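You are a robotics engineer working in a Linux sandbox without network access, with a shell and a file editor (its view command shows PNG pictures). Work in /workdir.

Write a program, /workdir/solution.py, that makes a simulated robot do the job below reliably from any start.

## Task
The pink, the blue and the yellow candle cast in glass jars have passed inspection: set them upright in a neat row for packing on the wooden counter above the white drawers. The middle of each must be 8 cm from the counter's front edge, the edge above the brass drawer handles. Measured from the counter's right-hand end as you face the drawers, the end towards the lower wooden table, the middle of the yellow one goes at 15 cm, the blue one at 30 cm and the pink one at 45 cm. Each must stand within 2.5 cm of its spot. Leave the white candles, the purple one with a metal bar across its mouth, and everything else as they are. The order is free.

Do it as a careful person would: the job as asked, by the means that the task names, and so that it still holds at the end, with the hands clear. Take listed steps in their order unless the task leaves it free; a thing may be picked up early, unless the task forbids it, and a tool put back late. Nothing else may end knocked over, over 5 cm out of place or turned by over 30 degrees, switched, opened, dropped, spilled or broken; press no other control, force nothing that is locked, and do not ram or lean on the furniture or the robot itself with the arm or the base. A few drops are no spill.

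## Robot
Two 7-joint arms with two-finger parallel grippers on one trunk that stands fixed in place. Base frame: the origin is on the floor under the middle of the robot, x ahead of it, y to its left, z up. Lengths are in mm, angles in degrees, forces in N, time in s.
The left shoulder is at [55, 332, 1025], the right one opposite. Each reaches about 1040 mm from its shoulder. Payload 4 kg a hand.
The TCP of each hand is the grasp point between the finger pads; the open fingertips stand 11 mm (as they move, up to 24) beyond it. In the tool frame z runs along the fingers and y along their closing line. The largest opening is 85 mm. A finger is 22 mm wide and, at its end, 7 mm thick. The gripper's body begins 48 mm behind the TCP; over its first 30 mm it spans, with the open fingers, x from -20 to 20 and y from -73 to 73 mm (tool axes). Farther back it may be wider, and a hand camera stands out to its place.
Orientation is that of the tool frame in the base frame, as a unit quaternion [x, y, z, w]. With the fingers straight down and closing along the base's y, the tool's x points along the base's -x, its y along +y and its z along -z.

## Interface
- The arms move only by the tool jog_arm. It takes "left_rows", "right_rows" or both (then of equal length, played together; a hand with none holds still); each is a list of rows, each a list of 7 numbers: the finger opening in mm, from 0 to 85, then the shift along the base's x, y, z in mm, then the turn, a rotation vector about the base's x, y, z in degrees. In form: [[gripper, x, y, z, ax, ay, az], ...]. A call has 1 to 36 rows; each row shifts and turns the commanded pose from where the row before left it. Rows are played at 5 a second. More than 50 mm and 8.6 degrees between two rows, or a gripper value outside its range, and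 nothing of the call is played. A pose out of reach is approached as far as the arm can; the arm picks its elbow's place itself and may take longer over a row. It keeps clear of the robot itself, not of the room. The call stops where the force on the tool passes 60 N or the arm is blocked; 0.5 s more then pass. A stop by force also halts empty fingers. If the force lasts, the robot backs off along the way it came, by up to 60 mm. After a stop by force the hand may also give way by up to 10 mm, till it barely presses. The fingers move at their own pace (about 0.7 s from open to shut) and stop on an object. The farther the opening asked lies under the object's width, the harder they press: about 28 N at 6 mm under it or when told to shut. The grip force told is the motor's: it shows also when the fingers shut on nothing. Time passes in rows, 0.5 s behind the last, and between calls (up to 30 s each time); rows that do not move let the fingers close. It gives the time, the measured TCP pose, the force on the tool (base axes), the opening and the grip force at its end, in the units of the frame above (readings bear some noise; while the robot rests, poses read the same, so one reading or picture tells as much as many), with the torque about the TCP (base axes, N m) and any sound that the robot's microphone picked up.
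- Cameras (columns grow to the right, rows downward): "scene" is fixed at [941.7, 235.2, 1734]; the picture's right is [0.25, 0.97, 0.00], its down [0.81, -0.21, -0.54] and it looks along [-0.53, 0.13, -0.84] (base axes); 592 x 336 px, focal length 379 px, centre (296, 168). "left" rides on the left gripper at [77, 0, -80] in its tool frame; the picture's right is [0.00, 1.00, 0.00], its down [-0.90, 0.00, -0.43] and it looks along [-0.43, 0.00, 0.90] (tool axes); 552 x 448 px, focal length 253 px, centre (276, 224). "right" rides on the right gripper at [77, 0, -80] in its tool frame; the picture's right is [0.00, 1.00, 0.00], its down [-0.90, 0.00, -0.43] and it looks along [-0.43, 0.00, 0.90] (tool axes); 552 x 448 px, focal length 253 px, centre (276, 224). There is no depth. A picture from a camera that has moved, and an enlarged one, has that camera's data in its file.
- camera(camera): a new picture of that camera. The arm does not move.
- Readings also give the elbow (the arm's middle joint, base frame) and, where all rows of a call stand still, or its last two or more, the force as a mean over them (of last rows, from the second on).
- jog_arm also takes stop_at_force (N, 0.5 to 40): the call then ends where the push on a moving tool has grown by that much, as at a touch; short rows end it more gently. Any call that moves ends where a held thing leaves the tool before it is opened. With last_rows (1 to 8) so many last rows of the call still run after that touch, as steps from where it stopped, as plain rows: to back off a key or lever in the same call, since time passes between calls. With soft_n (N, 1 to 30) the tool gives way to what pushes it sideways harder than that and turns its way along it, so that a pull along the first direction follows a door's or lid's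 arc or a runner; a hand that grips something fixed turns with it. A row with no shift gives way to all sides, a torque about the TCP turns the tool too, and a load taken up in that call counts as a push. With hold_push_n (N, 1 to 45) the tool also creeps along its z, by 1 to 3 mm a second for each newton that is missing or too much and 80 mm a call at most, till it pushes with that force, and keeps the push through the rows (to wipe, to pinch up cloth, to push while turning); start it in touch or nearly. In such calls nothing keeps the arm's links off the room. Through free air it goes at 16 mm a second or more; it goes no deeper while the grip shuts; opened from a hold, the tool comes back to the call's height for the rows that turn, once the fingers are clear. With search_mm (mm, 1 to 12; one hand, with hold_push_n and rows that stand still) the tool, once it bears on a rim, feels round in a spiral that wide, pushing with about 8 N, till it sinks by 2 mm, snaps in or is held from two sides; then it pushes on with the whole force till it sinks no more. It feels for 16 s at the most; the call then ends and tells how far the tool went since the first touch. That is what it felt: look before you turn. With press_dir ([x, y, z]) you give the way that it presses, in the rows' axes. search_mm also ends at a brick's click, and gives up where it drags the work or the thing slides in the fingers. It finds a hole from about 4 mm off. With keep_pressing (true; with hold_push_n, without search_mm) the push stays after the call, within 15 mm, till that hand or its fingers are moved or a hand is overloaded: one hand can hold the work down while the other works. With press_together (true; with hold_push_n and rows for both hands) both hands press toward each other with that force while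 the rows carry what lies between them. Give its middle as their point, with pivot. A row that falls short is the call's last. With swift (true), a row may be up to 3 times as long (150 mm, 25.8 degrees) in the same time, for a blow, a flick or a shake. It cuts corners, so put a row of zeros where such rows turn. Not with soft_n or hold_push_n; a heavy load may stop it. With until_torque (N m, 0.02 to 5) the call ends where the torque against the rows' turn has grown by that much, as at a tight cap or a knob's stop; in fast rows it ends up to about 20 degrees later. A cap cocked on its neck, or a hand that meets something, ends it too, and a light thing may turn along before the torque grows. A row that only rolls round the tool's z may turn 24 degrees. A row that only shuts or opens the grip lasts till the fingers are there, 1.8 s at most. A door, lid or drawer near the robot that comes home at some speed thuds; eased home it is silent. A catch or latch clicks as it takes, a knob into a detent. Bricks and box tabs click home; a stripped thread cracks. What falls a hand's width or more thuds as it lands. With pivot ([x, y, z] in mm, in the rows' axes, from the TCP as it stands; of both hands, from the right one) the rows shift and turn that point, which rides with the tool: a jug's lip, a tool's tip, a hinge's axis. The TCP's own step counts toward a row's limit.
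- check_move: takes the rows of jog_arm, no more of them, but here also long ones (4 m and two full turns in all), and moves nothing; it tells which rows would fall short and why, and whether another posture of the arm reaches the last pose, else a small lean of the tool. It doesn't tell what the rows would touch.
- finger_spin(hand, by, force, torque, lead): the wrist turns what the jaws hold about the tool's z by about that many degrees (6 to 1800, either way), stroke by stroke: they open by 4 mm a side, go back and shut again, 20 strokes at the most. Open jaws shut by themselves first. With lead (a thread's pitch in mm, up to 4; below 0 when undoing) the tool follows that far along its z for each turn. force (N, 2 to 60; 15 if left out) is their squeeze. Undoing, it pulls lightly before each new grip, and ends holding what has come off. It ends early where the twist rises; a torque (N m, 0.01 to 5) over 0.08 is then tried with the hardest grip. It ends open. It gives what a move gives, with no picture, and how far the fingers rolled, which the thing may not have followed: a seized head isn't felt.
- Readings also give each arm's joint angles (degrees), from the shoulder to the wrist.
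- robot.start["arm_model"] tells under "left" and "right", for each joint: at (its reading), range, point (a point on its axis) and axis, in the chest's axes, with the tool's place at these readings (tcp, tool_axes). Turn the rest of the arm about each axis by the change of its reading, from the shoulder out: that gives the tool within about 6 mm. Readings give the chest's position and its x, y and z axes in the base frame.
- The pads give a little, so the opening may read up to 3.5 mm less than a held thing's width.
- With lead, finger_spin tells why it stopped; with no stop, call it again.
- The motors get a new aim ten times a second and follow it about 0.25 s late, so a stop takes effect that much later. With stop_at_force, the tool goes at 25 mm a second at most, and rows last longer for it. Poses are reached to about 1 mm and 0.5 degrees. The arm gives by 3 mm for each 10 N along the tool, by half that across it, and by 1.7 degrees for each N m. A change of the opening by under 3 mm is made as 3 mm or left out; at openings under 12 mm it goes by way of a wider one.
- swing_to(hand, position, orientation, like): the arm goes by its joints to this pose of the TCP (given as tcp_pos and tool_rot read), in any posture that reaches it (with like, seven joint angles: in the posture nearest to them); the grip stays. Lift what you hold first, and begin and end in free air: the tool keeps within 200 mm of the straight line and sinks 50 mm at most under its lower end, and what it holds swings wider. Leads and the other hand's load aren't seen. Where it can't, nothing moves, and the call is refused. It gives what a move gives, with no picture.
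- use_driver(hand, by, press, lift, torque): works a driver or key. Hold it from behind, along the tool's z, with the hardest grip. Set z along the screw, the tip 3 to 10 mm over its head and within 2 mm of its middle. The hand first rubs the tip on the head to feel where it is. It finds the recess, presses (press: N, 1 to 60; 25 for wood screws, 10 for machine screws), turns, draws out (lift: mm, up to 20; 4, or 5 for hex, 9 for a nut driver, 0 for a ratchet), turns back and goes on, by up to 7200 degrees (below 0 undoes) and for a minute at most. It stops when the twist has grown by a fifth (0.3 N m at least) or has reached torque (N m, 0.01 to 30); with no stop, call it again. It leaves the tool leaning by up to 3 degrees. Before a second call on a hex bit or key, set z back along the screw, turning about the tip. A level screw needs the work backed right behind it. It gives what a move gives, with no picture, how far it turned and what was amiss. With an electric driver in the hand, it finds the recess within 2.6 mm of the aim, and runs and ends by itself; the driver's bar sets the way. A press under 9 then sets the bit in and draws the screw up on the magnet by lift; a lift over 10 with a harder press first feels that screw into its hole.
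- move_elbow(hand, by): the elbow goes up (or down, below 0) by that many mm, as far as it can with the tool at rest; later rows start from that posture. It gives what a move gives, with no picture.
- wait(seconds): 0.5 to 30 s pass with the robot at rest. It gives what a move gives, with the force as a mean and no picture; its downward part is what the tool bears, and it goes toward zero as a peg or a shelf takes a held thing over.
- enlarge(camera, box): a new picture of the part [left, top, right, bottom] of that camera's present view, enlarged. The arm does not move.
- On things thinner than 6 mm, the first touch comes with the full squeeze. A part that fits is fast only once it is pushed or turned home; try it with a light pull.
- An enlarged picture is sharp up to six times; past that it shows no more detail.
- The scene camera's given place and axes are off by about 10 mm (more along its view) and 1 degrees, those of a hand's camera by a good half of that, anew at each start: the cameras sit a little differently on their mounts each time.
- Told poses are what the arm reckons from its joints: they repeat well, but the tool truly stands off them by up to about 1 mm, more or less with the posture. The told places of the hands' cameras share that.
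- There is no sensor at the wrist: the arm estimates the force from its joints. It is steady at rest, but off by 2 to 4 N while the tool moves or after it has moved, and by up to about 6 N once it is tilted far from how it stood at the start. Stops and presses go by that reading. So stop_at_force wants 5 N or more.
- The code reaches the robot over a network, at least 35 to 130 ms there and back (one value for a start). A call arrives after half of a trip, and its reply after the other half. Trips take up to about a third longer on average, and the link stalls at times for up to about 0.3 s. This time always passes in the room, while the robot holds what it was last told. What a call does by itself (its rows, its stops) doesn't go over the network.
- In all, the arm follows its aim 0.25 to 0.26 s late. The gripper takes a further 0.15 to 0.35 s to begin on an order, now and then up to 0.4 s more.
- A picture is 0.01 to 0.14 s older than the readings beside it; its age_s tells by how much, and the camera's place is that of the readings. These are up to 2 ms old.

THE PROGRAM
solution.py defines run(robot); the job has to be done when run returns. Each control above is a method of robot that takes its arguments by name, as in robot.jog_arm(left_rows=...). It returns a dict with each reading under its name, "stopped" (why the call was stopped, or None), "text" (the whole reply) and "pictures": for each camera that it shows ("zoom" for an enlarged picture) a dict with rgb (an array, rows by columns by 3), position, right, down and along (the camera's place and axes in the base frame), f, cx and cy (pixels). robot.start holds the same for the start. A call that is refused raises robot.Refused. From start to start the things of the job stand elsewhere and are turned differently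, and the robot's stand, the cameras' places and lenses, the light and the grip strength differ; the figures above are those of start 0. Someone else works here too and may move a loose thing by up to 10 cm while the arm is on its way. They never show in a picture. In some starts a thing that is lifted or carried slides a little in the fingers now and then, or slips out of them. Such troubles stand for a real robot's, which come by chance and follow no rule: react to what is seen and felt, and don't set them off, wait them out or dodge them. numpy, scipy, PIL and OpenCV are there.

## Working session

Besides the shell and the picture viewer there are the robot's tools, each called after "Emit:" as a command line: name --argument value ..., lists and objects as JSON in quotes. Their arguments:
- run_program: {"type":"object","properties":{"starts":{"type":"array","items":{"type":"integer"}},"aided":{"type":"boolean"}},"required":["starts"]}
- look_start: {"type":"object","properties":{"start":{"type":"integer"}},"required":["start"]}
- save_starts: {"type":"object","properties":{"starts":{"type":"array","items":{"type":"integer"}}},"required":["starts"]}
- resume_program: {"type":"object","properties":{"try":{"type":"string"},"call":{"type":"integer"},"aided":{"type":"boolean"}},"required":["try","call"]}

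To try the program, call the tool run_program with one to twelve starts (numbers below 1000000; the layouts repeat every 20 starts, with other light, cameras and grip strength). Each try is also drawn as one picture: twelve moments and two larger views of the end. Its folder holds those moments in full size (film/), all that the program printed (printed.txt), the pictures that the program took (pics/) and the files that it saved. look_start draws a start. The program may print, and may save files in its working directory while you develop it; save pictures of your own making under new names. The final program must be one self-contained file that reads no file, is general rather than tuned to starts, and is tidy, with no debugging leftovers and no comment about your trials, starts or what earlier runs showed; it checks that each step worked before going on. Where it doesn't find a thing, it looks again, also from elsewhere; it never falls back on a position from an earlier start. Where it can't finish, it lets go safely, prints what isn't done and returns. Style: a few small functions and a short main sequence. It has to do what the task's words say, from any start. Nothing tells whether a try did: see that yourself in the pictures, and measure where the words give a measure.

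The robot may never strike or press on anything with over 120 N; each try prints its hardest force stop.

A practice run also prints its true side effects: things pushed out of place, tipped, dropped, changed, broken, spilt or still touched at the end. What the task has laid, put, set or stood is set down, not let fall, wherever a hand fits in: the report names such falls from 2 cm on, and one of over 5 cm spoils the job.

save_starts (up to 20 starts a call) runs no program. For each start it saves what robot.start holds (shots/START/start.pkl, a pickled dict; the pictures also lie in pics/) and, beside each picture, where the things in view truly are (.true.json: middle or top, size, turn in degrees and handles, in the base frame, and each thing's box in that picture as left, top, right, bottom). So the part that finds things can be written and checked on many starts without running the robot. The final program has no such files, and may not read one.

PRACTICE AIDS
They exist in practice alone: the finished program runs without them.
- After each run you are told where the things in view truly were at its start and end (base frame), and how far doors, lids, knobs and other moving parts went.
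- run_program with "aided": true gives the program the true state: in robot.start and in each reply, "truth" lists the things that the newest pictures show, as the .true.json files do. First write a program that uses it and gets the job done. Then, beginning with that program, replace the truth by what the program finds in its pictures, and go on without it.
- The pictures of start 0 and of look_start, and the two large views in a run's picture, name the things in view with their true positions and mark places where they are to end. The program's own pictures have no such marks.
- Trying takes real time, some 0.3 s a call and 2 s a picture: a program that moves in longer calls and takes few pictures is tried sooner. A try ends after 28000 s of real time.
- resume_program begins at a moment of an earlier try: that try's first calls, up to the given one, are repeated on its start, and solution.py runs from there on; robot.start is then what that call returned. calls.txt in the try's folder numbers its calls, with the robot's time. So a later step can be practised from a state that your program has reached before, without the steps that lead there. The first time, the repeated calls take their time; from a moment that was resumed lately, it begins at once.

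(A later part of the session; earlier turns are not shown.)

View /workdir/dev/m.png

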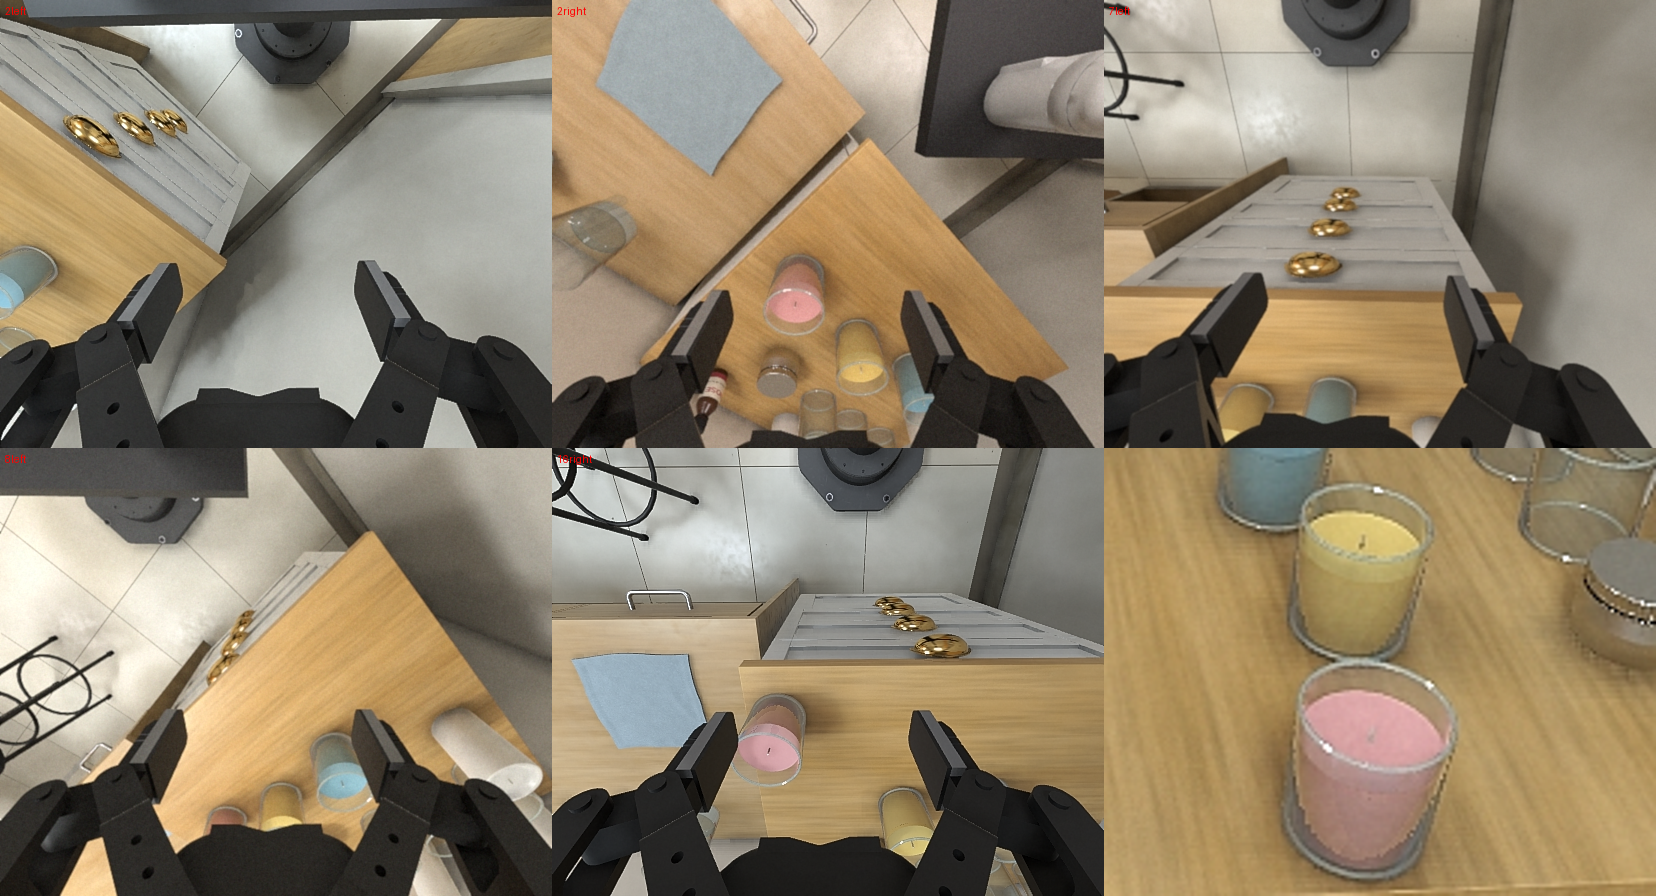

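```bash
cd /workdir; python3 -c "
import pickle, json, numpy as np
for i in range(20):
    d=pickle.load(open(f'shots/{i}/start.pkl','rb'))
    print(i,d['left_joint angles'],d['left_elbow'],d['right_joint angles'],d['right_elbow'],d['left_tool_rot'][:2],d['right_tool_rot'][:2], np.round(d['arm_model']['left']['axis'][6]),np.round(d['arm_model']['right']['axis'][6]))
"
cat > solution.py <<'EOF'
import pickle
import numpy as np
from scipy.spatial.transform import Rotation as Rot

def tool(az, tilt):
    a, t = np.radians([az, tilt])
    f = np.array([np.cos(a), np.sin(a), 0]); k = np.array([0, 0, 1.])
    z = f*np.sin(t) - k*np.cos(t); x = f*np.cos(t) + k*np.sin(t)
    return Rot.from_matrix(np.column_stack([x, np.cross(z, x), z]))

class Arm:
    def __init__(s, robot, hand):
        s.robot, s.hand, s.r = robot, hand, robot.start
        s.az, s.tilt, s.grip = 180., 0., 85
    @property
    def pos(s): return np.array(s.r[s.hand+'_tcp_pos'])
    @property
    def rot(s): return Rot.from_quat(s.r[s.hand+'_tool_rot'])
    def go(s, pos, az, tilt, step=40, **kw):
        p0 = s.pos; pos = np.array(pos, float)
        n = int(max(np.linalg.norm(pos-p0)/step, np.hypot(az-s.az, tilt-s.tilt)/7.5)) + 1
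        rows = []; R = s.rot
        for i in range(1, n+1):
            R2 = tool(s.az+(az-s.az)*i/n, s.tilt+(tilt-s.tilt)*i/n)
            rows.append([s.grip, *((pos-p0)/n), *(R2*R.inv()).as_rotvec(degrees=True)]); R = R2
        rows = np.array(rows).tolist()
        for i in range(0, n, 36):
            s.r = s.robot.jog_arm(**{s.hand+'_rows': rows[i:i+36]}, **kw)
        s.az, s.tilt = az, tilt
        print('go', np.round(pos), az, tilt, '->', s.pos, s.r['stopped'], s.r[s.hand+'_joint angles'], s.r[s.hand+'_elbow'], list(s.r['pictures']), s.r['t'])

def run(robot):
    T = robot.start['truth']
    print(str(T)[:1500])
    things = T if isinstance(T, list) else [t for v in T.values() for t in (v if isinstance(v, list) else v['things'])]
    c = [t for t in things if t['name'] == 'stock counter'][0]
    jars = sorted({tuple(t['centre']) for t in things if t['name'] == 'jar candle'})
    yaw = np.radians(c['yaw']); inw = -np.array([np.cos(yaw), np.sin(yaw), 0]); lf = np.array([-inw[1], inw[0], 0])
    az0 = np.degrees(np.arctan2(inw[1], inw[0]))
    O = np.array(c['top']) - 130*inw - 310*lf
    P = lambda u, v, h: O + u*inw + v*lf + [0, 0, h]
    hand = 'left' if az0 > 20 else 'right'
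    arm = Arm(robot, hand)
    log = []
    def snap(tag):
        r = robot.camera(camera=hand)
        log.append(dict(tag=tag, pic=r['pictures'][hand], pos=arm.pos, quat=arm.rot.as_quat(), O=O, az0=az0, jars=jars, hand=hand, truth=r.get('truth')))
    arm.go([*arm.pos[:2], 1180], 180, 0)
    arm.go(P(-60, 100, 290), az0, 20)
    print(arm.r['text'])
    snap('a')
    arm.go(P(20, 150, 280), az0, 25); snap('b')
    arm.go(P(20, 0, 260), az0, 20); snap('c')
    arm.go(P(20, -60, 260), az0, 20); snap('d')
    sh = np.array([55, 332 if hand == 'left' else -332])
    for j in jars:
        j = np.array(j); az = np.degrees(np.arctan2(*(j[:2]-sh)[::-1]))
        f = np.array([np.cos(np.radians(az)), np.sin(np.radians(az)), 0])
        arm.go(j - 60*f + [0, 0, 140], az, 45); snap('hover')
        arm.go(j - 40*f + [0, 0, 75], az, 45); snap('near')
        arm.go(j - 60*f + [0, 0, 140], az, 45)
    pickle.dump(log, open('log.pkl', 'wb'))
EOF
```

```text
0 [-73.1, -6.7, -38.9, 96.5, -4.3, 88.8, -145.6] [38.0, 281.3, 1441.9] [49.9, 26.3, -2.7, 60.6, 1.2, 93.1, 127.8] [184.0, -191.0, 1401.9] [-0.001, 1.0] [-0.001, 1.0] [-0. -0. -1.] [-0. -0.  1.]
1 [-11.6, 10.4, -37.5, 83.4, 6.3, 88.3, 154.4] [129.9, 350.9, 1439.1] [31.1, 2.6, -0.2, 79.5, 0.0, 97.9, 148.7] [78.9, -325.1, 1444.9] [0.0, 1.0] [0.0, 1.0] [ 0. -0. -1.] [0. 0. 1.]
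2 [56.1, 28.3, 9.3, 46.7, -4.6, 105.2, 130.9] [176.2, 166.9, 1395.1] [-97.5, 4.9, -27.7, 84.1, 2.3, 91.6, -110.1] [50.1, -362.1, 1444.0] [0.0, 1.0] [0.0, 1.0] [ 0. -0. -1.] [ 0. -0.  1.]
3 [-0.1, 9.5, -24.3, 76.9, 4.0, 94.4, 156.4] [126.9, 336.0, 1439.8] [-32.6, 22.9, -77.5, 83.1, 22.3, 91.5, 136.8] [187.0, -424.0, 1415.0] [-0.001, 1.0] [0.0, 1.0] [ 0.  0. -1.] [-0. -0.  1.]
4 [30.1, 3.8, -1.9, 74.2, 0.1, 102.0, 148.0] [86.9, 320.9, 1444.9] [11.4, 7.4, -27.0, 80.4, 3.4, 93.0, 141.8] [112.1, -326.1, 1442.1] [0.0, 1.0] [0.001, 1.0] [-0. -0. -1.] [0. 0. 1.]
5 [30.8, 4.8, -2.1, 72.9, 0.2, 102.3, 147.1] [92.9, 317.0, 1444.2] [-39.2, 18.3, -75.6, 88.8, 18.0, 86.7, 143.4] [151.0, -417.9, 1426.2] [-0.001, 1.0] [-0.002, 1.0] [ 0. -0. -1.] [-0.  0.  1.]
6 [-19.7, 9.1, -44.3, 77.9, 6.4, 95.5, 156.4] [116.0, 358.0, 1440.9] [-30.0, 18.6, -67.9, 86.0, 17.3, 86.9, 142.3] [166.9, -402.8, 1424.9] [0.0, 1.0] [-0.001, 1.0] [ 0.  0. -1.] [-0. -0.  1.]
7 [0.8, 20.6, -38.9, 81.0, 12.9, 82.8, 140.4] [205.2, 334.9, 1419.9] [-25.3, 12.8, -55.3, 81.4, 10.5, 91.2, 150.8] [136.0, -375.1, 1435.9] [0.0, 1.0] [0.0, 1.0] [ 0.  0. -1.] [ 0. -0.  1.]
8 [-26.7, 0.7, 6.9, 90.0, 0.0, 89.2, -146.5] [63.1, 337.1, 1446.0] [50.4, 24.8, 0.5, 62.6, -0.1, 92.6, 130.0] [177.0, -197.0, 1406.9] [-0.001, 1.0] [0.0, 1.0] [ 0.  0. -1.] [-0.  0.  1.]
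9 [4.7, 12.1, -22.9, 79.1, 4.7, 89.7, 152.9] [145.9, 328.8, 1437.1] [-3.6, 13.9, -35.0, 78.1, 7.9, 90.6, 149.4] [156.9, -343.1, 1434.0] [0.001, 1.0] [0.0, 1.0] [-0. -0. -1.] [ 0. -0.  1.]
10 [2.7, 17.4, -34.0, 71.4, 9.7, 94.1, 145.2] [182.1, 331.1, 1427.0] [-43.9, 21.0, -85.1, 83.6, 21.0, 94.2, 140.7] [157.0, -438.9, 1420.0] [-0.001, 1.0] [0.001, 1.0] [-0.  0. -1.] [-0. -0.  1.]
11 [-13.6, 18.2, -52.7, 78.0, 14.4, 90.7, 142.5] [180.8, 366.9, 1425.9] [17.7, 2.7, -14.2, 81.4, 0.7, 96.0, 148.1] [79.1, -330.0, 1444.9] [0.0, 1.0] [0.0, 1.0] [ 0. -0. -1.] [0. 0. 1.]
12 [29.2, 2.7, -2.4, 80.2, 0.1, 97.1, 148.5] [80.0, 325.0, 1445.0] [23.9, 5.7, -10.6, 72.1, 1.0, 102.3, 145.5] [99.0, -319.0, 1444.1] [0.001, 1.0] [0.002, 1.0] [ 0.  0. -1.] [-0. -0.  1.]
13 [35.7, 8.6, -0.5, 70.3, 0.0, 101.1, 143.9] [114.0, 297.0, 1441.2] [-38.8, 26.5, -86.6, 87.5, 26.5, 90.6, 132.9] [194.8, -452.9, 1404.0] [0.0, 1.0] [0.0, 1.0] [-0. -0. -1.] [-0. -0.  1.]
14 [-35.5, 25.1, -67.0, 79.6, 23.1, 90.0, 150.5] [195.9, 438.0, 1407.9] [30.6, 5.6, -3.7, 77.7, 0.3, 96.7, 145.8] [97.0, -314.0, 1444.0] [-0.001, 1.0] [0.0, 1.0] [ 0.  0. -1.] [ 0. -0.  1.]
15 [-14.9, 18.3, -53.4, 80.6, 14.6, 88.3, 142.4] [181.2, 370.1, 1426.1] [-29.6, 20.5, -70.2, 85.7, 19.3, 87.3, 139.6] [179.0, -408.0, 1420.9] [0.0, 1.0] [0.0, 1.0] [-0. -0. -1.] [0. 0. 1.]
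16 [-5.8, 13.1, -36.4, 76.7, 7.7, 92.6, 150.6] [150.8, 346.1, 1434.8] [6.5, 19.3, -31.8, 75.2, 10.0, 88.2, 142.9] [195.9, -321.2, 1423.0] [0.001, 1.0] [0.0, 1.0] [ 0. -0. -1.] [ 0. -0.  1.]
17 [32.4, 4.3, -0.5, 80.1, 0.0, 95.6, 147.1] [89.0, 318.0, 1444.0] [-17.8, 14.7, -51.3, 79.5, 11.4, 91.1, 147.7] [154.9, -369.1, 1433.2] [0.0, 1.0] [0.001, 1.0] [-0. -0. -1.] [-0. -0.  1.]
18 [-1.9, 17.8, -39.5, 75.5, 11.2, 90.6, 144.0] [184.0, 341.0, 1426.9] [0.7, 16.5, -33.6, 80.1, 9.0, 86.1, 146.2] [175.9, -334.8, 1429.2] [0.001, 1.0] [0.001, 1.0] [ 0. -0. -1.] [ 0. -0.  1.]
19 [-14.1, 14.9, -48.3, 76.9, 11.1, 93.0, 147.4] [158.9, 362.9, 1432.9] [-16.1, 17.9, -53.7, 82.4, 14.4, 86.8, 143.0] [176.9, -371.8, 1427.0] [0.0, 1.0] [0.0, 1.0] [ 0. -0. -1.] [-0. -0.  1.]
```

Emit:
run_program --starts '[1]' --aided true

```text
start 1: the program ran to its end; ended at 24 s after 24 calls; force stops 0; side effects: none; picture: runs/002_start1/film.png
truly, at the start (base frame, mm): jar candle middle [810.0, -48.0, 939.0], turned 180.0 degrees; stock counter top [730.0, 70.0, 895.0], turned 180.0 degrees; jar candle middle [790.0, 92.0, 939.0], turned 180.0 degrees; jar candle middle [817.0, -194.0, 939.0], turned -104.0 degrees
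truly, at the end (base frame, mm): jar candle middle [810.0, -48.0, 939.0], turned 180.0 degrees; stock counter top [730.0, 70.0, 895.0], turned 180.0 degrees; jar candle middle [790.0, 92.0, 939.0], turned 180.0 degrees; jar candle middle [817.0, -194.0, 939.0], turned -104.0 degrees; candle tin lid middle [990.0, -50.0, 943.0], turned 180.0 degrees; candle tin middle [990.0, -50.0, 920.0], turned 180.0 degrees; fragrance bottle cap middle [1100.0, -170.0, 988.0], turned -90.0 degrees; fragrance bottle middle [1100.0, -170.0, 944.0], turned -90.0 degrees; fragrance bottle cap middle [1110.0, -110.0, 988.0], turned -90.0 degrees; empty candle jar middle [1000.0, 42.0, 939.0], turned 180.0 degrees; fragrance bottle middle [1110.0, -110.0, 944.0], turned -90.0 degrees; top stock drawers stock drawer middle [827.0, 70.0, 779.0], slid to 0.0 (shut 0.0, open 475.0); cotton cloth middle [748.0, -493.0, 753.0], its own corners [[854.0, -374.0, 755.0], [637.0, -384.0, 753.0], [646.0, -604.0, 753.0], [863.0, -594.0, 753.0]], 100% lying open; empty candle jar middle [1000.0, 142.0, 939.0], turned 180.0 degrees
truly, parts that move: top stock drawers stock drawer slides from 0 (shut) to 475 (open) mm: 0 at the start, 0 to 0 on the way, 0 at the end; second stock drawers stock drawer slides from 0 (shut) to 475 (open) mm: 0 at the start, 0 to 0 on the way, 0 at the end
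t_force: [-0.6, -0.5, 0.7]
left_ft_torque: [0.07, -0.1, 0.02]
left_gripper_width: 85.2
left_grip_force: 0.0
left_joint angles: [-11.5, 10.5, -37.5, 83.4, 6.3, 88.3, 154.4]
left_elbow: [129.9, 350.9, 1439.1]
right_tcp_pos: [539.2, -140.3, 1185.0]
right_tool_rot: [0.985, 0.001, 0.174, 0.001]
right_ft_force: [-1.4, -1.4, 0.1]
right_ft_torque: [-0.01, 0.18, 0.05]
right_gripper_width: 85.2
right_grip_force: 0.1
right_joint angles: [43.9, 15.1, 24.8, 67.7, 0.8, 79.8, -20.9]
right_elbow: [145.1, -256.9, 1430.0]
right joints allow a turn about the tool's z of: [190.0, -200.0]
chest position: [-0.0, -0.1, 1024.7]
chest axes: [[1.0, 0.0, 0.0], [0.0, 1.0, 0.0], [0.0, 0.0, 1.0]]
go [ 620.  -90. 1175.] -7.016709298534876e-15 25 -> [ 620.3  -89.2 1175.5] None [41.5, 26.2, 24.1, 55.3, -1.6, 77.2, -21.9] [205.0, -210.0, 1401.0] [] 8.1
go [ 620. -240. 1155.] -7.016709298534876e-15 20 -> [ 619.  -240.  1155.1] None [25.4, 20.8, 23.3, 65.4, -6.7, 75.1, -4.2] [200.1, -269.8, 1417.2] [] 9.5
go [ 620. -300. 1155.] -7.016709298534876e-15 20 -> [ 620.9 -299.8 1154.5] None [19.7, 20.3, 26.0, 66.5, -10.5, 75.2, 4.3] [202.0, -286.0, 1418.1] [] 10.5
go [ 738.   62. 1079.] 29.979389829018803 45 -> [ 737.5   62.4 1080. ] None [36.5, 37.6, 12.5, 63.7, -12.7, 34.9, 7.4] [269.9, -181.1, 1357.0] [] 13.1
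go [ 755.   72. 1014.] 29.979389829018803 45 -> [ 755.4   70.9 1014.8] None [34.2, 42.8, 9.2, 66.1, -14.4, 26.9, 10.0] [300.0, -173.2, 1332.9] [] 14.3
go [ 738.   62. 1079.] 29.979389829018803 45 -> [ 737.    62.4 1077.8] None [35.7, 37.5, 11.2, 64.0, -12.5, 34.5, 8.0] [272.1, -184.2, 1357.9] [] 15.4
go [ 754.  -69. 1079.] 20.614238823570513 45 -> [ 754.8  -68.3 1079.1] None [27.7, 31.6, 12.1, 74.9, -13.2, 29.0, 9.5] [259.1, -232.0, 1382.9] [] 17.5
go [ 773.  -62. 1014.] 20.614238823570513 45 -> [ 772.1  -61.9 1013.9] None [25.5, 37.2, 9.0, 76.9, -14.8, 21.6, 11.4] [293.1, -224.9, 1358.9] [] 19.2
go [ 754.  -69. 1079.] 20.614238823570513 45 -> [ 753.7  -69.7 1078.4] None [27.5, 31.6, 12.6, 74.7, -15.7, 30.1, 11.9] [259.1, -232.9, 1383.0] [] 20.3
go [ 758. -205. 1079.] 10.26514046021372 45 -> [ 758.  -204.6 1080.1] None [18.9, 27.3, 14.2, 81.8, -16.5, 27.2, 12.9] [245.9, -272.1, 1397.8] [] 21.6
go [ 778. -201. 1014.] 10.26514046021372 45 -> [ 777.8 -201.9 1014.1] None [16.3, 33.3, 10.4, 84.3, -18.5, 18.5, 15.4] [283.9, -270.0, 1376.1] [] 22.8
go [ 758. -205. 1079.] 10.26514046021372 45 -> [ 758.6 -204.7 1078.2] None [18.8, 27.5, 13.9, 81.8, -15.9, 27.1, 12.4] [247.0, -272.1, 1397.0] [] 23.9
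```

```bash
cd /workdir; ls runs/002_start1 runs/002_start1/pics; head -c 2500 runs/002_start1/printed.txt; cat > dev/mont.py <<'EOF'
import sys, pickle, numpy as np
from PIL import Image, ImageDraw
def mont(ims, out, cols=3, labels=None):
    w=max(i.shape[1] for i in ims); h=max(i.shape[0] for i in ims)
    W=Image.new('RGB',(w*cols,h*((len(ims)+cols-1)//cols)))
    for j,a in enumerate(ims):
        im=Image.fromarray(a).convert('RGB')
        if labels: ImageDraw.Draw(im).text((5,5),str(labels[j]),fill=(255,0,0))
        W.paste(im,((j%cols)*w,(j//cols)*h))
    W.save(out)
if __name__=='__main__':
    L=pickle.load(open(sys.argv[1],'rb'))
    idx=[int(i) for i in sys.argv[2:]] or range(len(L))
    mont([L[i]['pic']['rgb'] for i in idx],'dev/m.png',labels=[f"{i} {L[i]['tag']}" for i in idx])
EOF
python3 dev/mont.py $(find runs/002_start1 -name log.pkl) 0 1 2 3 4 5 7 8 9
```

```text
runs/002_start1:
calls.txt
film
film.png
log.pkl
pics
printed.txt
solution.py

runs/002_start1/pics:
000_left.json
000_left.png
000_right.json
000_right.png
000_scene.json
000_scene.png
004_right.json
004_right.png
006_right.json
006_right.png
008_right.json
008_right.png
010_right.json
010_right.png
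013_right.json
013_right.png
015_right.json
015_right.png
018_right.json
018_right.png
021_right.json
021_right.png
024_right.json
024_right.png
026_right.json
026_right.png
[{'name': 'jar candle', 'centre': [810.0, -48.0, 939.0], 'size': [80.0, 78.0, 88.0], 'yaw': 180.0, 'tilt': 0, 'foot_top_z': [895.0, 983.0]}, {'name': 'stock counter', 'top': [730.0, 70.0, 895.0], 'size': [220.0, 560.0], 'yaw': 180.0}, {'name': 'jar candle', 'centre': [790.0, 92.0, 939.0], 'size': [80.0, 78.0, 88.0], 'yaw': 180.0, 'tilt': 0, 'foot_top_z': [895.0, 983.0]}, {'name': 'jar candle', 'centre': [817.0, -194.0, 939.0], 'size': [80.0, 78.0, 88.0], 'yaw': -104.0, 'tilt': 0, 'foot_top_z': [895.0, 983.0]}]
go [ 342. -158. 1180.] 180 0 -> [ 341.6 -157.3 1180.3] None [31.1, 2.6, -0.2, 79.2, 0.0, 98.2, 148.7] [78.9, -325.1, 1444.9] [] 1.3
go [ 540. -140. 1185.] -7.016709298534876e-15 20 -> [ 539.2 -140.3 1185. ] None [43.9, 15.1, 24.8, 67.7, 0.8, 79.8, -20.9] [145.1, -256.9, 1430.0] [] 6.8
t: 6.8
left_tcp_pos: [410.0, 208.8, 1121.2]
left_tool_rot: [0.0, 1.0, 0.0, 0.0]
left_ft_force: [-0.6, -0.5, 0.7]
left_ft_torque: [0.07, -0.1, 0.02]
left_gripper_width: 85.2
left_grip_force: 0.0
left_joint angles: [-11.5, 10.5, -37.5, 83.4, 6.3, 88.3, 154.4]
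left_elbow: [129.9, 350.9, 1439.1]
right_tcp_pos: [539.2, -140.3, 1185.0]
right_tool_rot: [0.985, 0.001, 0.174, 0.001]
right_ft_force: [-1.4, -1.4, 0.1]
right_ft_torque: [-0.01, 0.18, 0.05]
right_gripper_width: 85.2
right_grip_force: 0.1
right_joint angles: [43.9, 15.1, 24.8, 67.7, 0.8, 79.8, -20.9]
right_elbow: [145.1, -256.9, 1430.0]
right joints allow a turn about the tool's z of: [190.0, -200.0]
chest position: [-0.0, -0.1, 1024.7]
chest axes: [[1.0, 0.0, 0.0], [0.0, 1.0, 0.0], [0.0, 0.0, 1.0]]
go [ 620.  -90. 1175.] -7.016709298534876e-15 25 -> [ 620.3  -89.2 1175.5] None [41.5, 26.2, 24.1, 55.3, -1.6, 77.2, -21.9] [205.0, -210.0, 1401.0] [] 8.1
go [ 620. -240. 1155.] -7.016709298534876e-15 20 -> [ 619.  -240.  1155.1] None [25.4, 20.8, 23.3, 65.4, -6.7, 75.1, -4.2] [200.1, -269.8, 1417.2] [] 9.5
go [ 620. -300. 1155.] -7.016709298534876e-15 20 -> [ 620.9 -299.8 1154.5] None [19.7, 20.3, 26.0, 66.5, -10.5, 75.2, 4.3] [202.0, -286.0, 1418.1] [] 10.5
go [ 738.   62. 1079.] 29.979389829018803 45 -> [ 737.5   62.4 1080. ] None [36.5, 37.6, 12.5, 63.7, -12.7, 34.9, 7.4] [269.9, -181.1, 1357.0] [] 13.1
go [ 755.   72. 1014.] 29.979389829018803 45 -> [ 755.4   70.9 1014.8] None [34.2, 42.8, 9.2, 66.1, -14.4, 26.9, 10.0] [300.0, -173.2, 1332.9] [] 14.3
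go [ 738.   62. 1079.] 29.979389829018803 45 -> [ 737.    62.4 1077.8] None [35.7, 37.5, 11.2, 64.0, -12.5, 34.5, 8.0] [272.1, -184.2, 1357.9] [] 15.4
go [ 754.  -69. 107
```

View /workdir/dev/m.png

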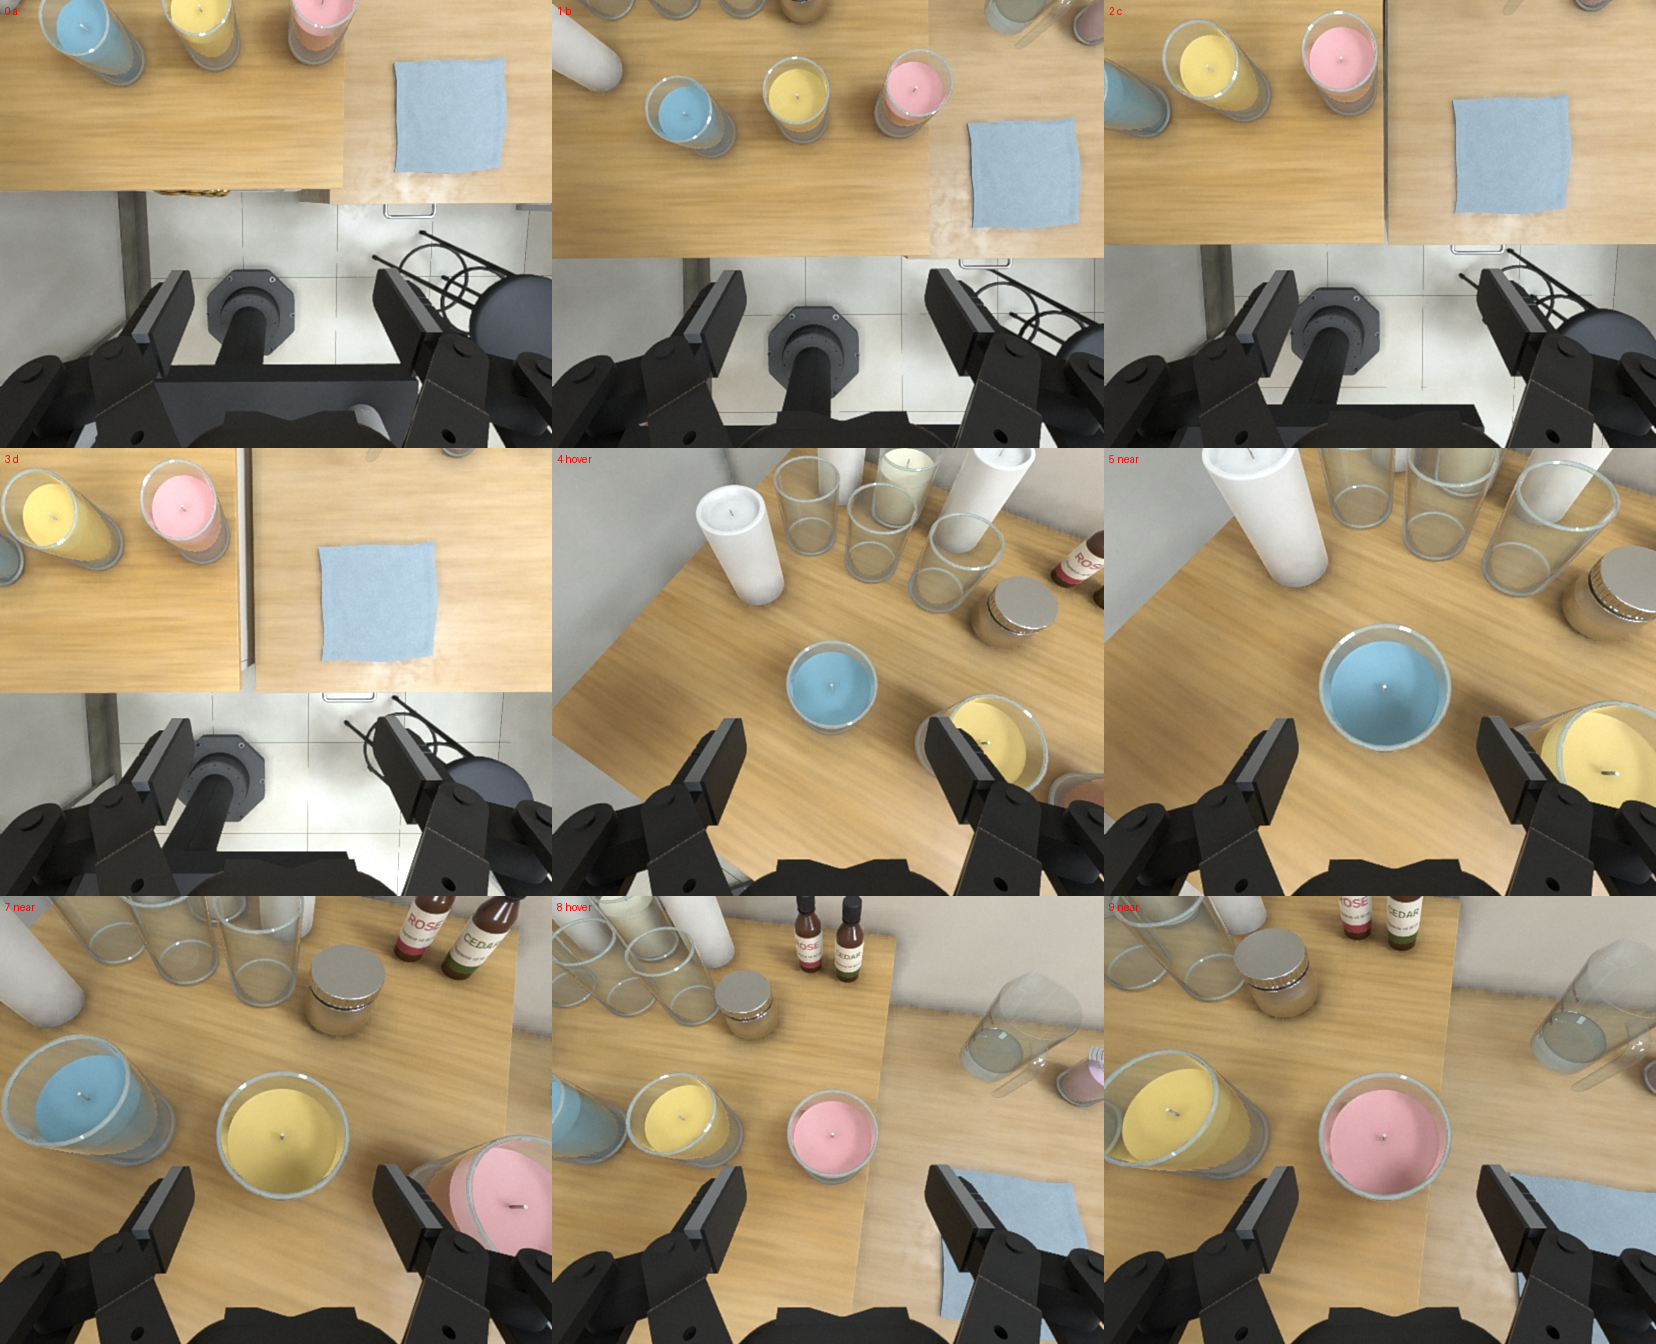

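```bash
cd /workdir; python3 - <<'EOF'
s=open('solution.py').read()
head=s[:s.index('def run(robot)')]
head=head.replace("""        print('go', np.round(pos), az, tilt, '->', s.pos, s.r['stopped'], s.r[s.hand+'_joint angles'], s.r[s.hand+'_elbow'], list(s.r['pictures']), s.r['t'])
""","""        if s.r['stopped'] or np.linalg.norm(pos-s.pos)>4: print('go', s.hand, np.round(pos), round(az), tilt, '->', s.pos, s.r['stopped'], s.r[s.hand+'_joint angles'], s.r[s.hand+'_elbow'])
""").replace("s.az, s.tilt, s.grip = 180., 0., 85","""s.az, s.tilt, s.grip = 180.*np.sign(robot.start['arm_model'][hand]['at'][6]*robot.start['arm_model'][hand]['axis'][6][2]), 0., 85
        s.sh = np.array([55, 332 if hand == 'left' else -332, 1025.])""")
open('solution.py','w').write(head+'''
def run(robot):
    things = robot.start['truth']
    c = [t for t in things if t['name'] == 'stock counter'][0]
    jars = sorted({tuple(t['centre']) for t in things if t['name'] == 'jar candle'})
    yaw = np.radians(c['yaw']); inw = -np.array([np.cos(yaw), np.sin(yaw), 0]); lf = np.array([-inw[1], inw[0], 0])
    az0 = np.degrees(np.arctan2(inw[1], inw[0]))
    O = np.array(c['top']) - 130*inw - 310*lf
    P = lambda u, v, h: O + u*inw + v*lf + [0, 0, h]
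    hand = 'left' if az0 > 20 else 'right'
    arm = Arm(robot, hand); other = Arm(robot, 'right' if hand == 'left' else 'left')
    log = [dict(tag='scene', pic=robot.start['pictures']['scene'], O=O, az0=az0, jars=jars, truth=things, hand=hand)]
    def snap(tag, **kw):
        r = robot.camera(camera=hand)
        log.append(dict(tag=tag, pic=r['pictures'][hand], pos=np.array(r[hand+'_tcp_pos']), quat=r[hand+'_tool_rot'], width=r[hand+'_gripper_width'], O=O, az0=az0, jars=jars, hand=hand, truth=r.get('truth'), **kw))
        return r['truth']
    head = lambda p: np.degrees(np.arctan2(p[1]-arm.sh[1], p[0]-arm.sh[0]))
    def look(p, tag):
        az = head(p); arm.go(p - tool(az, 30).apply([77, 0, -80]), az, 30); return snap(tag)
    other.go(np.r_[(other.sh*.8+260*inw)[:2], 1180], other.az, 0)
    print('parked elbow uv', (np.array(other.r[other.hand+'_elbow'])-O)@inw, (np.array(other.r[other.hand+'_elbow'])-O)@lf)
    arm.go([*arm.pos[:2], 1180], arm.az, 0)
    look(P(150, -60, 350), 'end')
    tr = look(P(50, 260, 430), 'over')
    for j in jars:
        j = min((np.array(t['centre']) for t in tr if t['name'] == 'jar candle'), key=lambda c: np.linalg.norm(c-j))
        az = head(j); g = j + [0, 0, 28]
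        for tilt in (30, 40, 50, 60):
            z = tool(az, tilt).apply([0, 0, 1])
            if np.linalg.norm(g - 310*z - arm.sh) < 700: break
        arm.go(g - 70*z + [0, 0, 70], az, tilt); tr = snap('hover', jar=j, tilt=tilt)
        j = min((np.array(t['centre']) for t in tr if t['name'] == 'jar candle'), key=lambda c: np.linalg.norm(c-j)); g = j + [0, 0, 28]
        arm.go(g - 70*z + [0, 0, 5], az, tilt); snap('near', jar=j, tilt=tilt)
        arm.go(g - 70*z + [0, 0, 70], az, tilt)
    out = []
    for d in [0, 0, 3, -3, 3, -3, 1, -1, 0]:
        r = robot.jog_arm(**{hand+'_rows': [[85, 0, d, 0, 0, 0, 0]]}); out.append(r[hand+'_tcp_pos'])
    print(np.round(np.array(out)-arm.pos, 1).T)
    pickle.dump(log, open('log.pkl', 'wb'))
''')
EOF
```

```text
(no output)
```

Emit:
run_program --starts '[0,2,8,13]' --aided true

```text
start 0: the program crashed; ended at 9 s after 4 calls; force stops 0; side effects: none; picture: runs/003_start0/film.png
truly, at the start (base frame, mm): jar candle middle [670.0, 529.0, 939.0], turned -135.0 degrees; stock counter top [537.0, 495.0, 895.0], turned -135.0 degrees; jar candle middle [557.0, 614.0, 939.0], turned -135.0 degrees; jar candle middle [775.0, 368.0, 939.0], turned 98.0 degrees; pillar candle middle [508.0, 805.0, 954.0], turned -135.0 degrees
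truly, at the end (base frame, mm): jar candle middle [670.0, 529.0, 939.0], turned -135.0 degrees; stock counter top [537.0, 495.0, 895.0], turned -135.0 degrees; jar candle middle [557.0, 614.0, 939.0], turned -135.0 degrees; jar candle middle [775.0, 368.0, 939.0], turned 98.0 degrees; candle tin lid middle [806.0, 594.0, 943.0], turned -135.0 degrees; candle tin middle [806.0, 594.0, 920.0], turned -135.0 degrees; fragrance bottle middle [969.0, 587.0, 944.0], turned -45.0 degrees; cotton cloth middle [948.0, 110.0, 753.0], its own corners [[939.0, 269.0, 755.0], [792.0, 109.0, 753.0], [954.0, -41.0, 753.0], [1101.0, 120.0, 753.0]], 100% lying open
parked elbow uv -802.8152657412935 57.56287911640262
Traceback (most recent call last):
  File "solution.py", line 55, in run
    look(P(150, -60, 350), 'end')
    ~~~~^^^^^^^^^^^^^^^^^^^^^^^^^
  File "solution.py", line 51, in look
    az = head(p); arm.go(p - tool(az, 30).apply([77, 0, -80]), az, 30); return snap(tag)
                                                                               ~~~~^^^^^
  File "solution.py", line 47, in snap
    log.append(dict(tag=tag, pic=r['pictures'][hand], pos=np.array(r[hand+'_tcp_pos']), quat=r[hand+'_tool_rot'], width=r[hand+'_gripper_width'], O=O, az0=az0, jars=jars, hand=hand, truth=r.get('truth'), **kw))
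                                                                   ~^^^^^^^^^^^^^^^^^
KeyError: 'left_tcp_pos'

start 2: the program crashed; ended at 6 s after 4 calls; force stops 0; side effects: none; picture: runs/003_start2/film.png
truly, at the start (base frame, mm): jar candle middle [452.0, -593.0, 939.0], turned 135.0 degrees; stock counter top [424.0, -467.0, 895.0], turned 135.0 degrees; jar candle middle [537.0, -480.0, 939.0], turned 135.0 degrees; jar candle middle [319.0, -691.0, 939.0], turned -45.0 degrees; candle tin lid middle [523.0, -735.0, 943.0], turned 135.0 degrees; candle tin middle [523.0, -735.0, 920.0], turned 135.0 degrees
truly, at the end (base frame, mm): jar candle middle [452.0, -593.0, 939.0], turned 135.0 degrees; stock counter top [424.0, -467.0, 895.0], turned 135.0 degrees; jar candle middle [537.0, -480.0, 939.0], turned 135.0 degrees; jar candle middle [319.0, -691.0, 939.0], turned -45.0 degrees; candle tin lid middle [523.0, -735.0, 943.0], turned 135.0 degrees; fragrance bottle cap middle [516.0, -898.0, 988.0], turned -135.0 degrees; candle tin middle [523.0, -735.0, 920.0], turned 135.0 degrees; cotton cloth middle [40.0, -877.0, 753.0], its own corners [[198.0, -868.0, 755.0], [38.0, -722.0, 753.0], [-111.0, -883.0, 753.0], [49.0, -1030.0, 753.0]], 100% lying open; fragrance bottle middle [516.0, -898.0, 944.0], turned -135.0 degrees; fragrance bottle cap middle [566.0, -863.0, 988.0], turned -135.0 degrees
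parked elbow uv -702.1232601003292 624.6625176280136
Traceback (most recent call last):
  File "solution.py", line 55, in run
    look(P(150, -60, 350), 'end')
    ~~~~^^^^^^^^^^^^^^^^^^^^^^^^^
  File "solution.py", line 51, in look
    az = head(p); arm.go(p - tool(az, 30).apply([77, 0, -80]), az, 30); return snap(tag)
                                                                               ~~~~^^^^^
  File "solution.py", line 47, in snap
    log.append(dict(tag=tag, pic=r['pictures'][hand], pos=np.array(r[hand+'_tcp_pos']), quat=r[hand+'_tool_rot'], width=r[hand+'_gripper_width'], O=O, az0=az0, jars=jars, hand=hand, truth=r.get('truth'), **kw))
                                                                   ~^^^^^^^^^^^^^^^^^
KeyError: 'right_tcp_pos'

start 8: the program crashed; ended at 9 s after 4 calls; force stops 0; side effects: none; picture: runs/003_start8/film.png
truly, at the start (base frame, mm): jar candle middle [665.0, 523.0, 939.0], turned -135.0 degrees; stock counter top [537.0, 495.0, 895.0], turned -135.0 degrees; jar candle middle [552.0, 608.0, 939.0], turned -135.0 degrees; jar candle middle [728.0, 418.0, 939.0], turned 87.0 degrees; pillar candle middle [502.0, 799.0, 954.0], turned -135.0 degrees
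truly, at the end (base frame, mm): jar candle middle [665.0, 523.0, 939.0], turned -135.0 degrees; stock counter top [537.0, 495.0, 895.0], turned -135.0 degrees; jar candle middle [552.0, 608.0, 939.0], turned -135.0 degrees; jar candle middle [728.0, 418.0, 939.0], turned 87.0 degrees; candle tin lid middle [806.0, 594.0, 943.0], turned -135.0 degrees; candle tin middle [806.0, 594.0, 920.0], turned -135.0 degrees; fragrance bottle middle [969.0, 587.0, 944.0], turned -45.0 degrees; cotton cloth middle [948.0, 110.0, 753.0], its own corners [[939.0, 269.0, 755.0], [792.0, 109.0, 753.0], [954.0, -41.0, 753.0], [1101.0, 120.0, 753.0]], 100% lying open
parked elbow uv -801.896026925751 56.785061657097394
Traceback (most recent call last):
  File "solution.py", line 55, in run
    look(P(150, -60, 350), 'end')
    ~~~~^^^^^^^^^^^^^^^^^^^^^^^^^
  File "solution.py", line 51, in look
    az = head(p); arm.go(p - tool(az, 30).apply([77, 0, -80]), az, 30); return snap(tag)
                                                                               ~~~~^^^^^
  File "solution.py", line 47, in snap
    log.append(dict(tag=tag, pic=r['pictures'][hand], pos=np.array(r[hand+'_tcp_pos']), quat=r[hand+'_tool_rot'], width=r[hand+'_gripper_width'], O=O, az0=az0, jars=jars, hand=hand, truth=r.get('truth'), **kw))
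                                                                   ~^^^^^^^^^^^^^^^^^
KeyError: 'left_tcp_pos'

start 13: the program crashed; ended at 9 s after 4 calls; force stops 0; side effects: none; picture: runs/003_start13/film.png
truly, at the start (base frame, mm): jar candle middle [760.0, -24.0, 939.0], turned -180.0 degrees; stock counter top [680.0, 20.0, 895.0], turned -180.0 degrees; jar candle middle [740.0, 116.0, 939.0], turned -180.0 degrees; jar candle middle [624.0, -251.0, 939.0], turned -115.0 degrees
truly, at the end (base frame, mm): jar candle middle [760.0, -24.0, 939.0], turned -180.0 degrees; stock counter top [680.0, 20.0, 895.0], turned -180.0 degrees; jar candle middle [740.0, 116.0, 939.0], turned -180.0 degrees; jar candle middle [624.0, -251.0, 939.0], turned -115.0 degrees; candle tin lid middle [940.0, -100.0, 943.0], turned 180.0 degrees; candle tin middle [940.0, -100.0, 920.0], turned -180.0 degrees; cotton cloth middle [698.0, -542.0, 753.0], its own corners [[804.0, -424.0, 755.0], [587.0, -434.0, 753.0], [596.0, -653.0, 753.0], [813.0, -644.0, 753.0]], 100% lying open; fragrance bottle middle [1050.0, -220.0, 944.0], turned -90.0 degrees
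parked elbow uv -542.8999999999999 649.9000000000001
Traceback (most recent call last):
  File "solution.py", line 55, in run
    look(P(150, -60, 350), 'end')
    ~~~~^^^^^^^^^^^^^^^^^^^^^^^^^
  File "solution.py", line 51, in look
    az = head(p); arm.go(p - tool(az, 30).apply([77, 0, -80]), az, 30); return snap(tag)
                                                                               ~~~~^^^^^
  File "solution.py", line 47, in snap
    log.append(dict(tag=tag, pic=r['pictures'][hand], pos=np.array(r[hand+'_tcp_pos']), quat=r[hand+'_tool_rot'], width=r[hand+'_gripper_width'], O=O, az0=az0, jars=jars, hand=hand, truth=r.get('truth'), **kw))
                                                                   ~^^^^^^^^^^^^^^^^^
KeyError: 'right_tcp_pos'
```

```bash
cd /workdir; sed -i "s/pos=np.array(r\[hand+'_tcp_pos'\]), quat=r\[hand+'_tool_rot'\], width=r\[hand+'_gripper_width'\]/pos=arm.pos, quat=arm.r[hand+'_tool_rot'], width=arm.r[hand+'_gripper_width']/; s/^        return r\['truth'\]/        return r['truth'] + things/" solution.py
```

```text
(no output)
```

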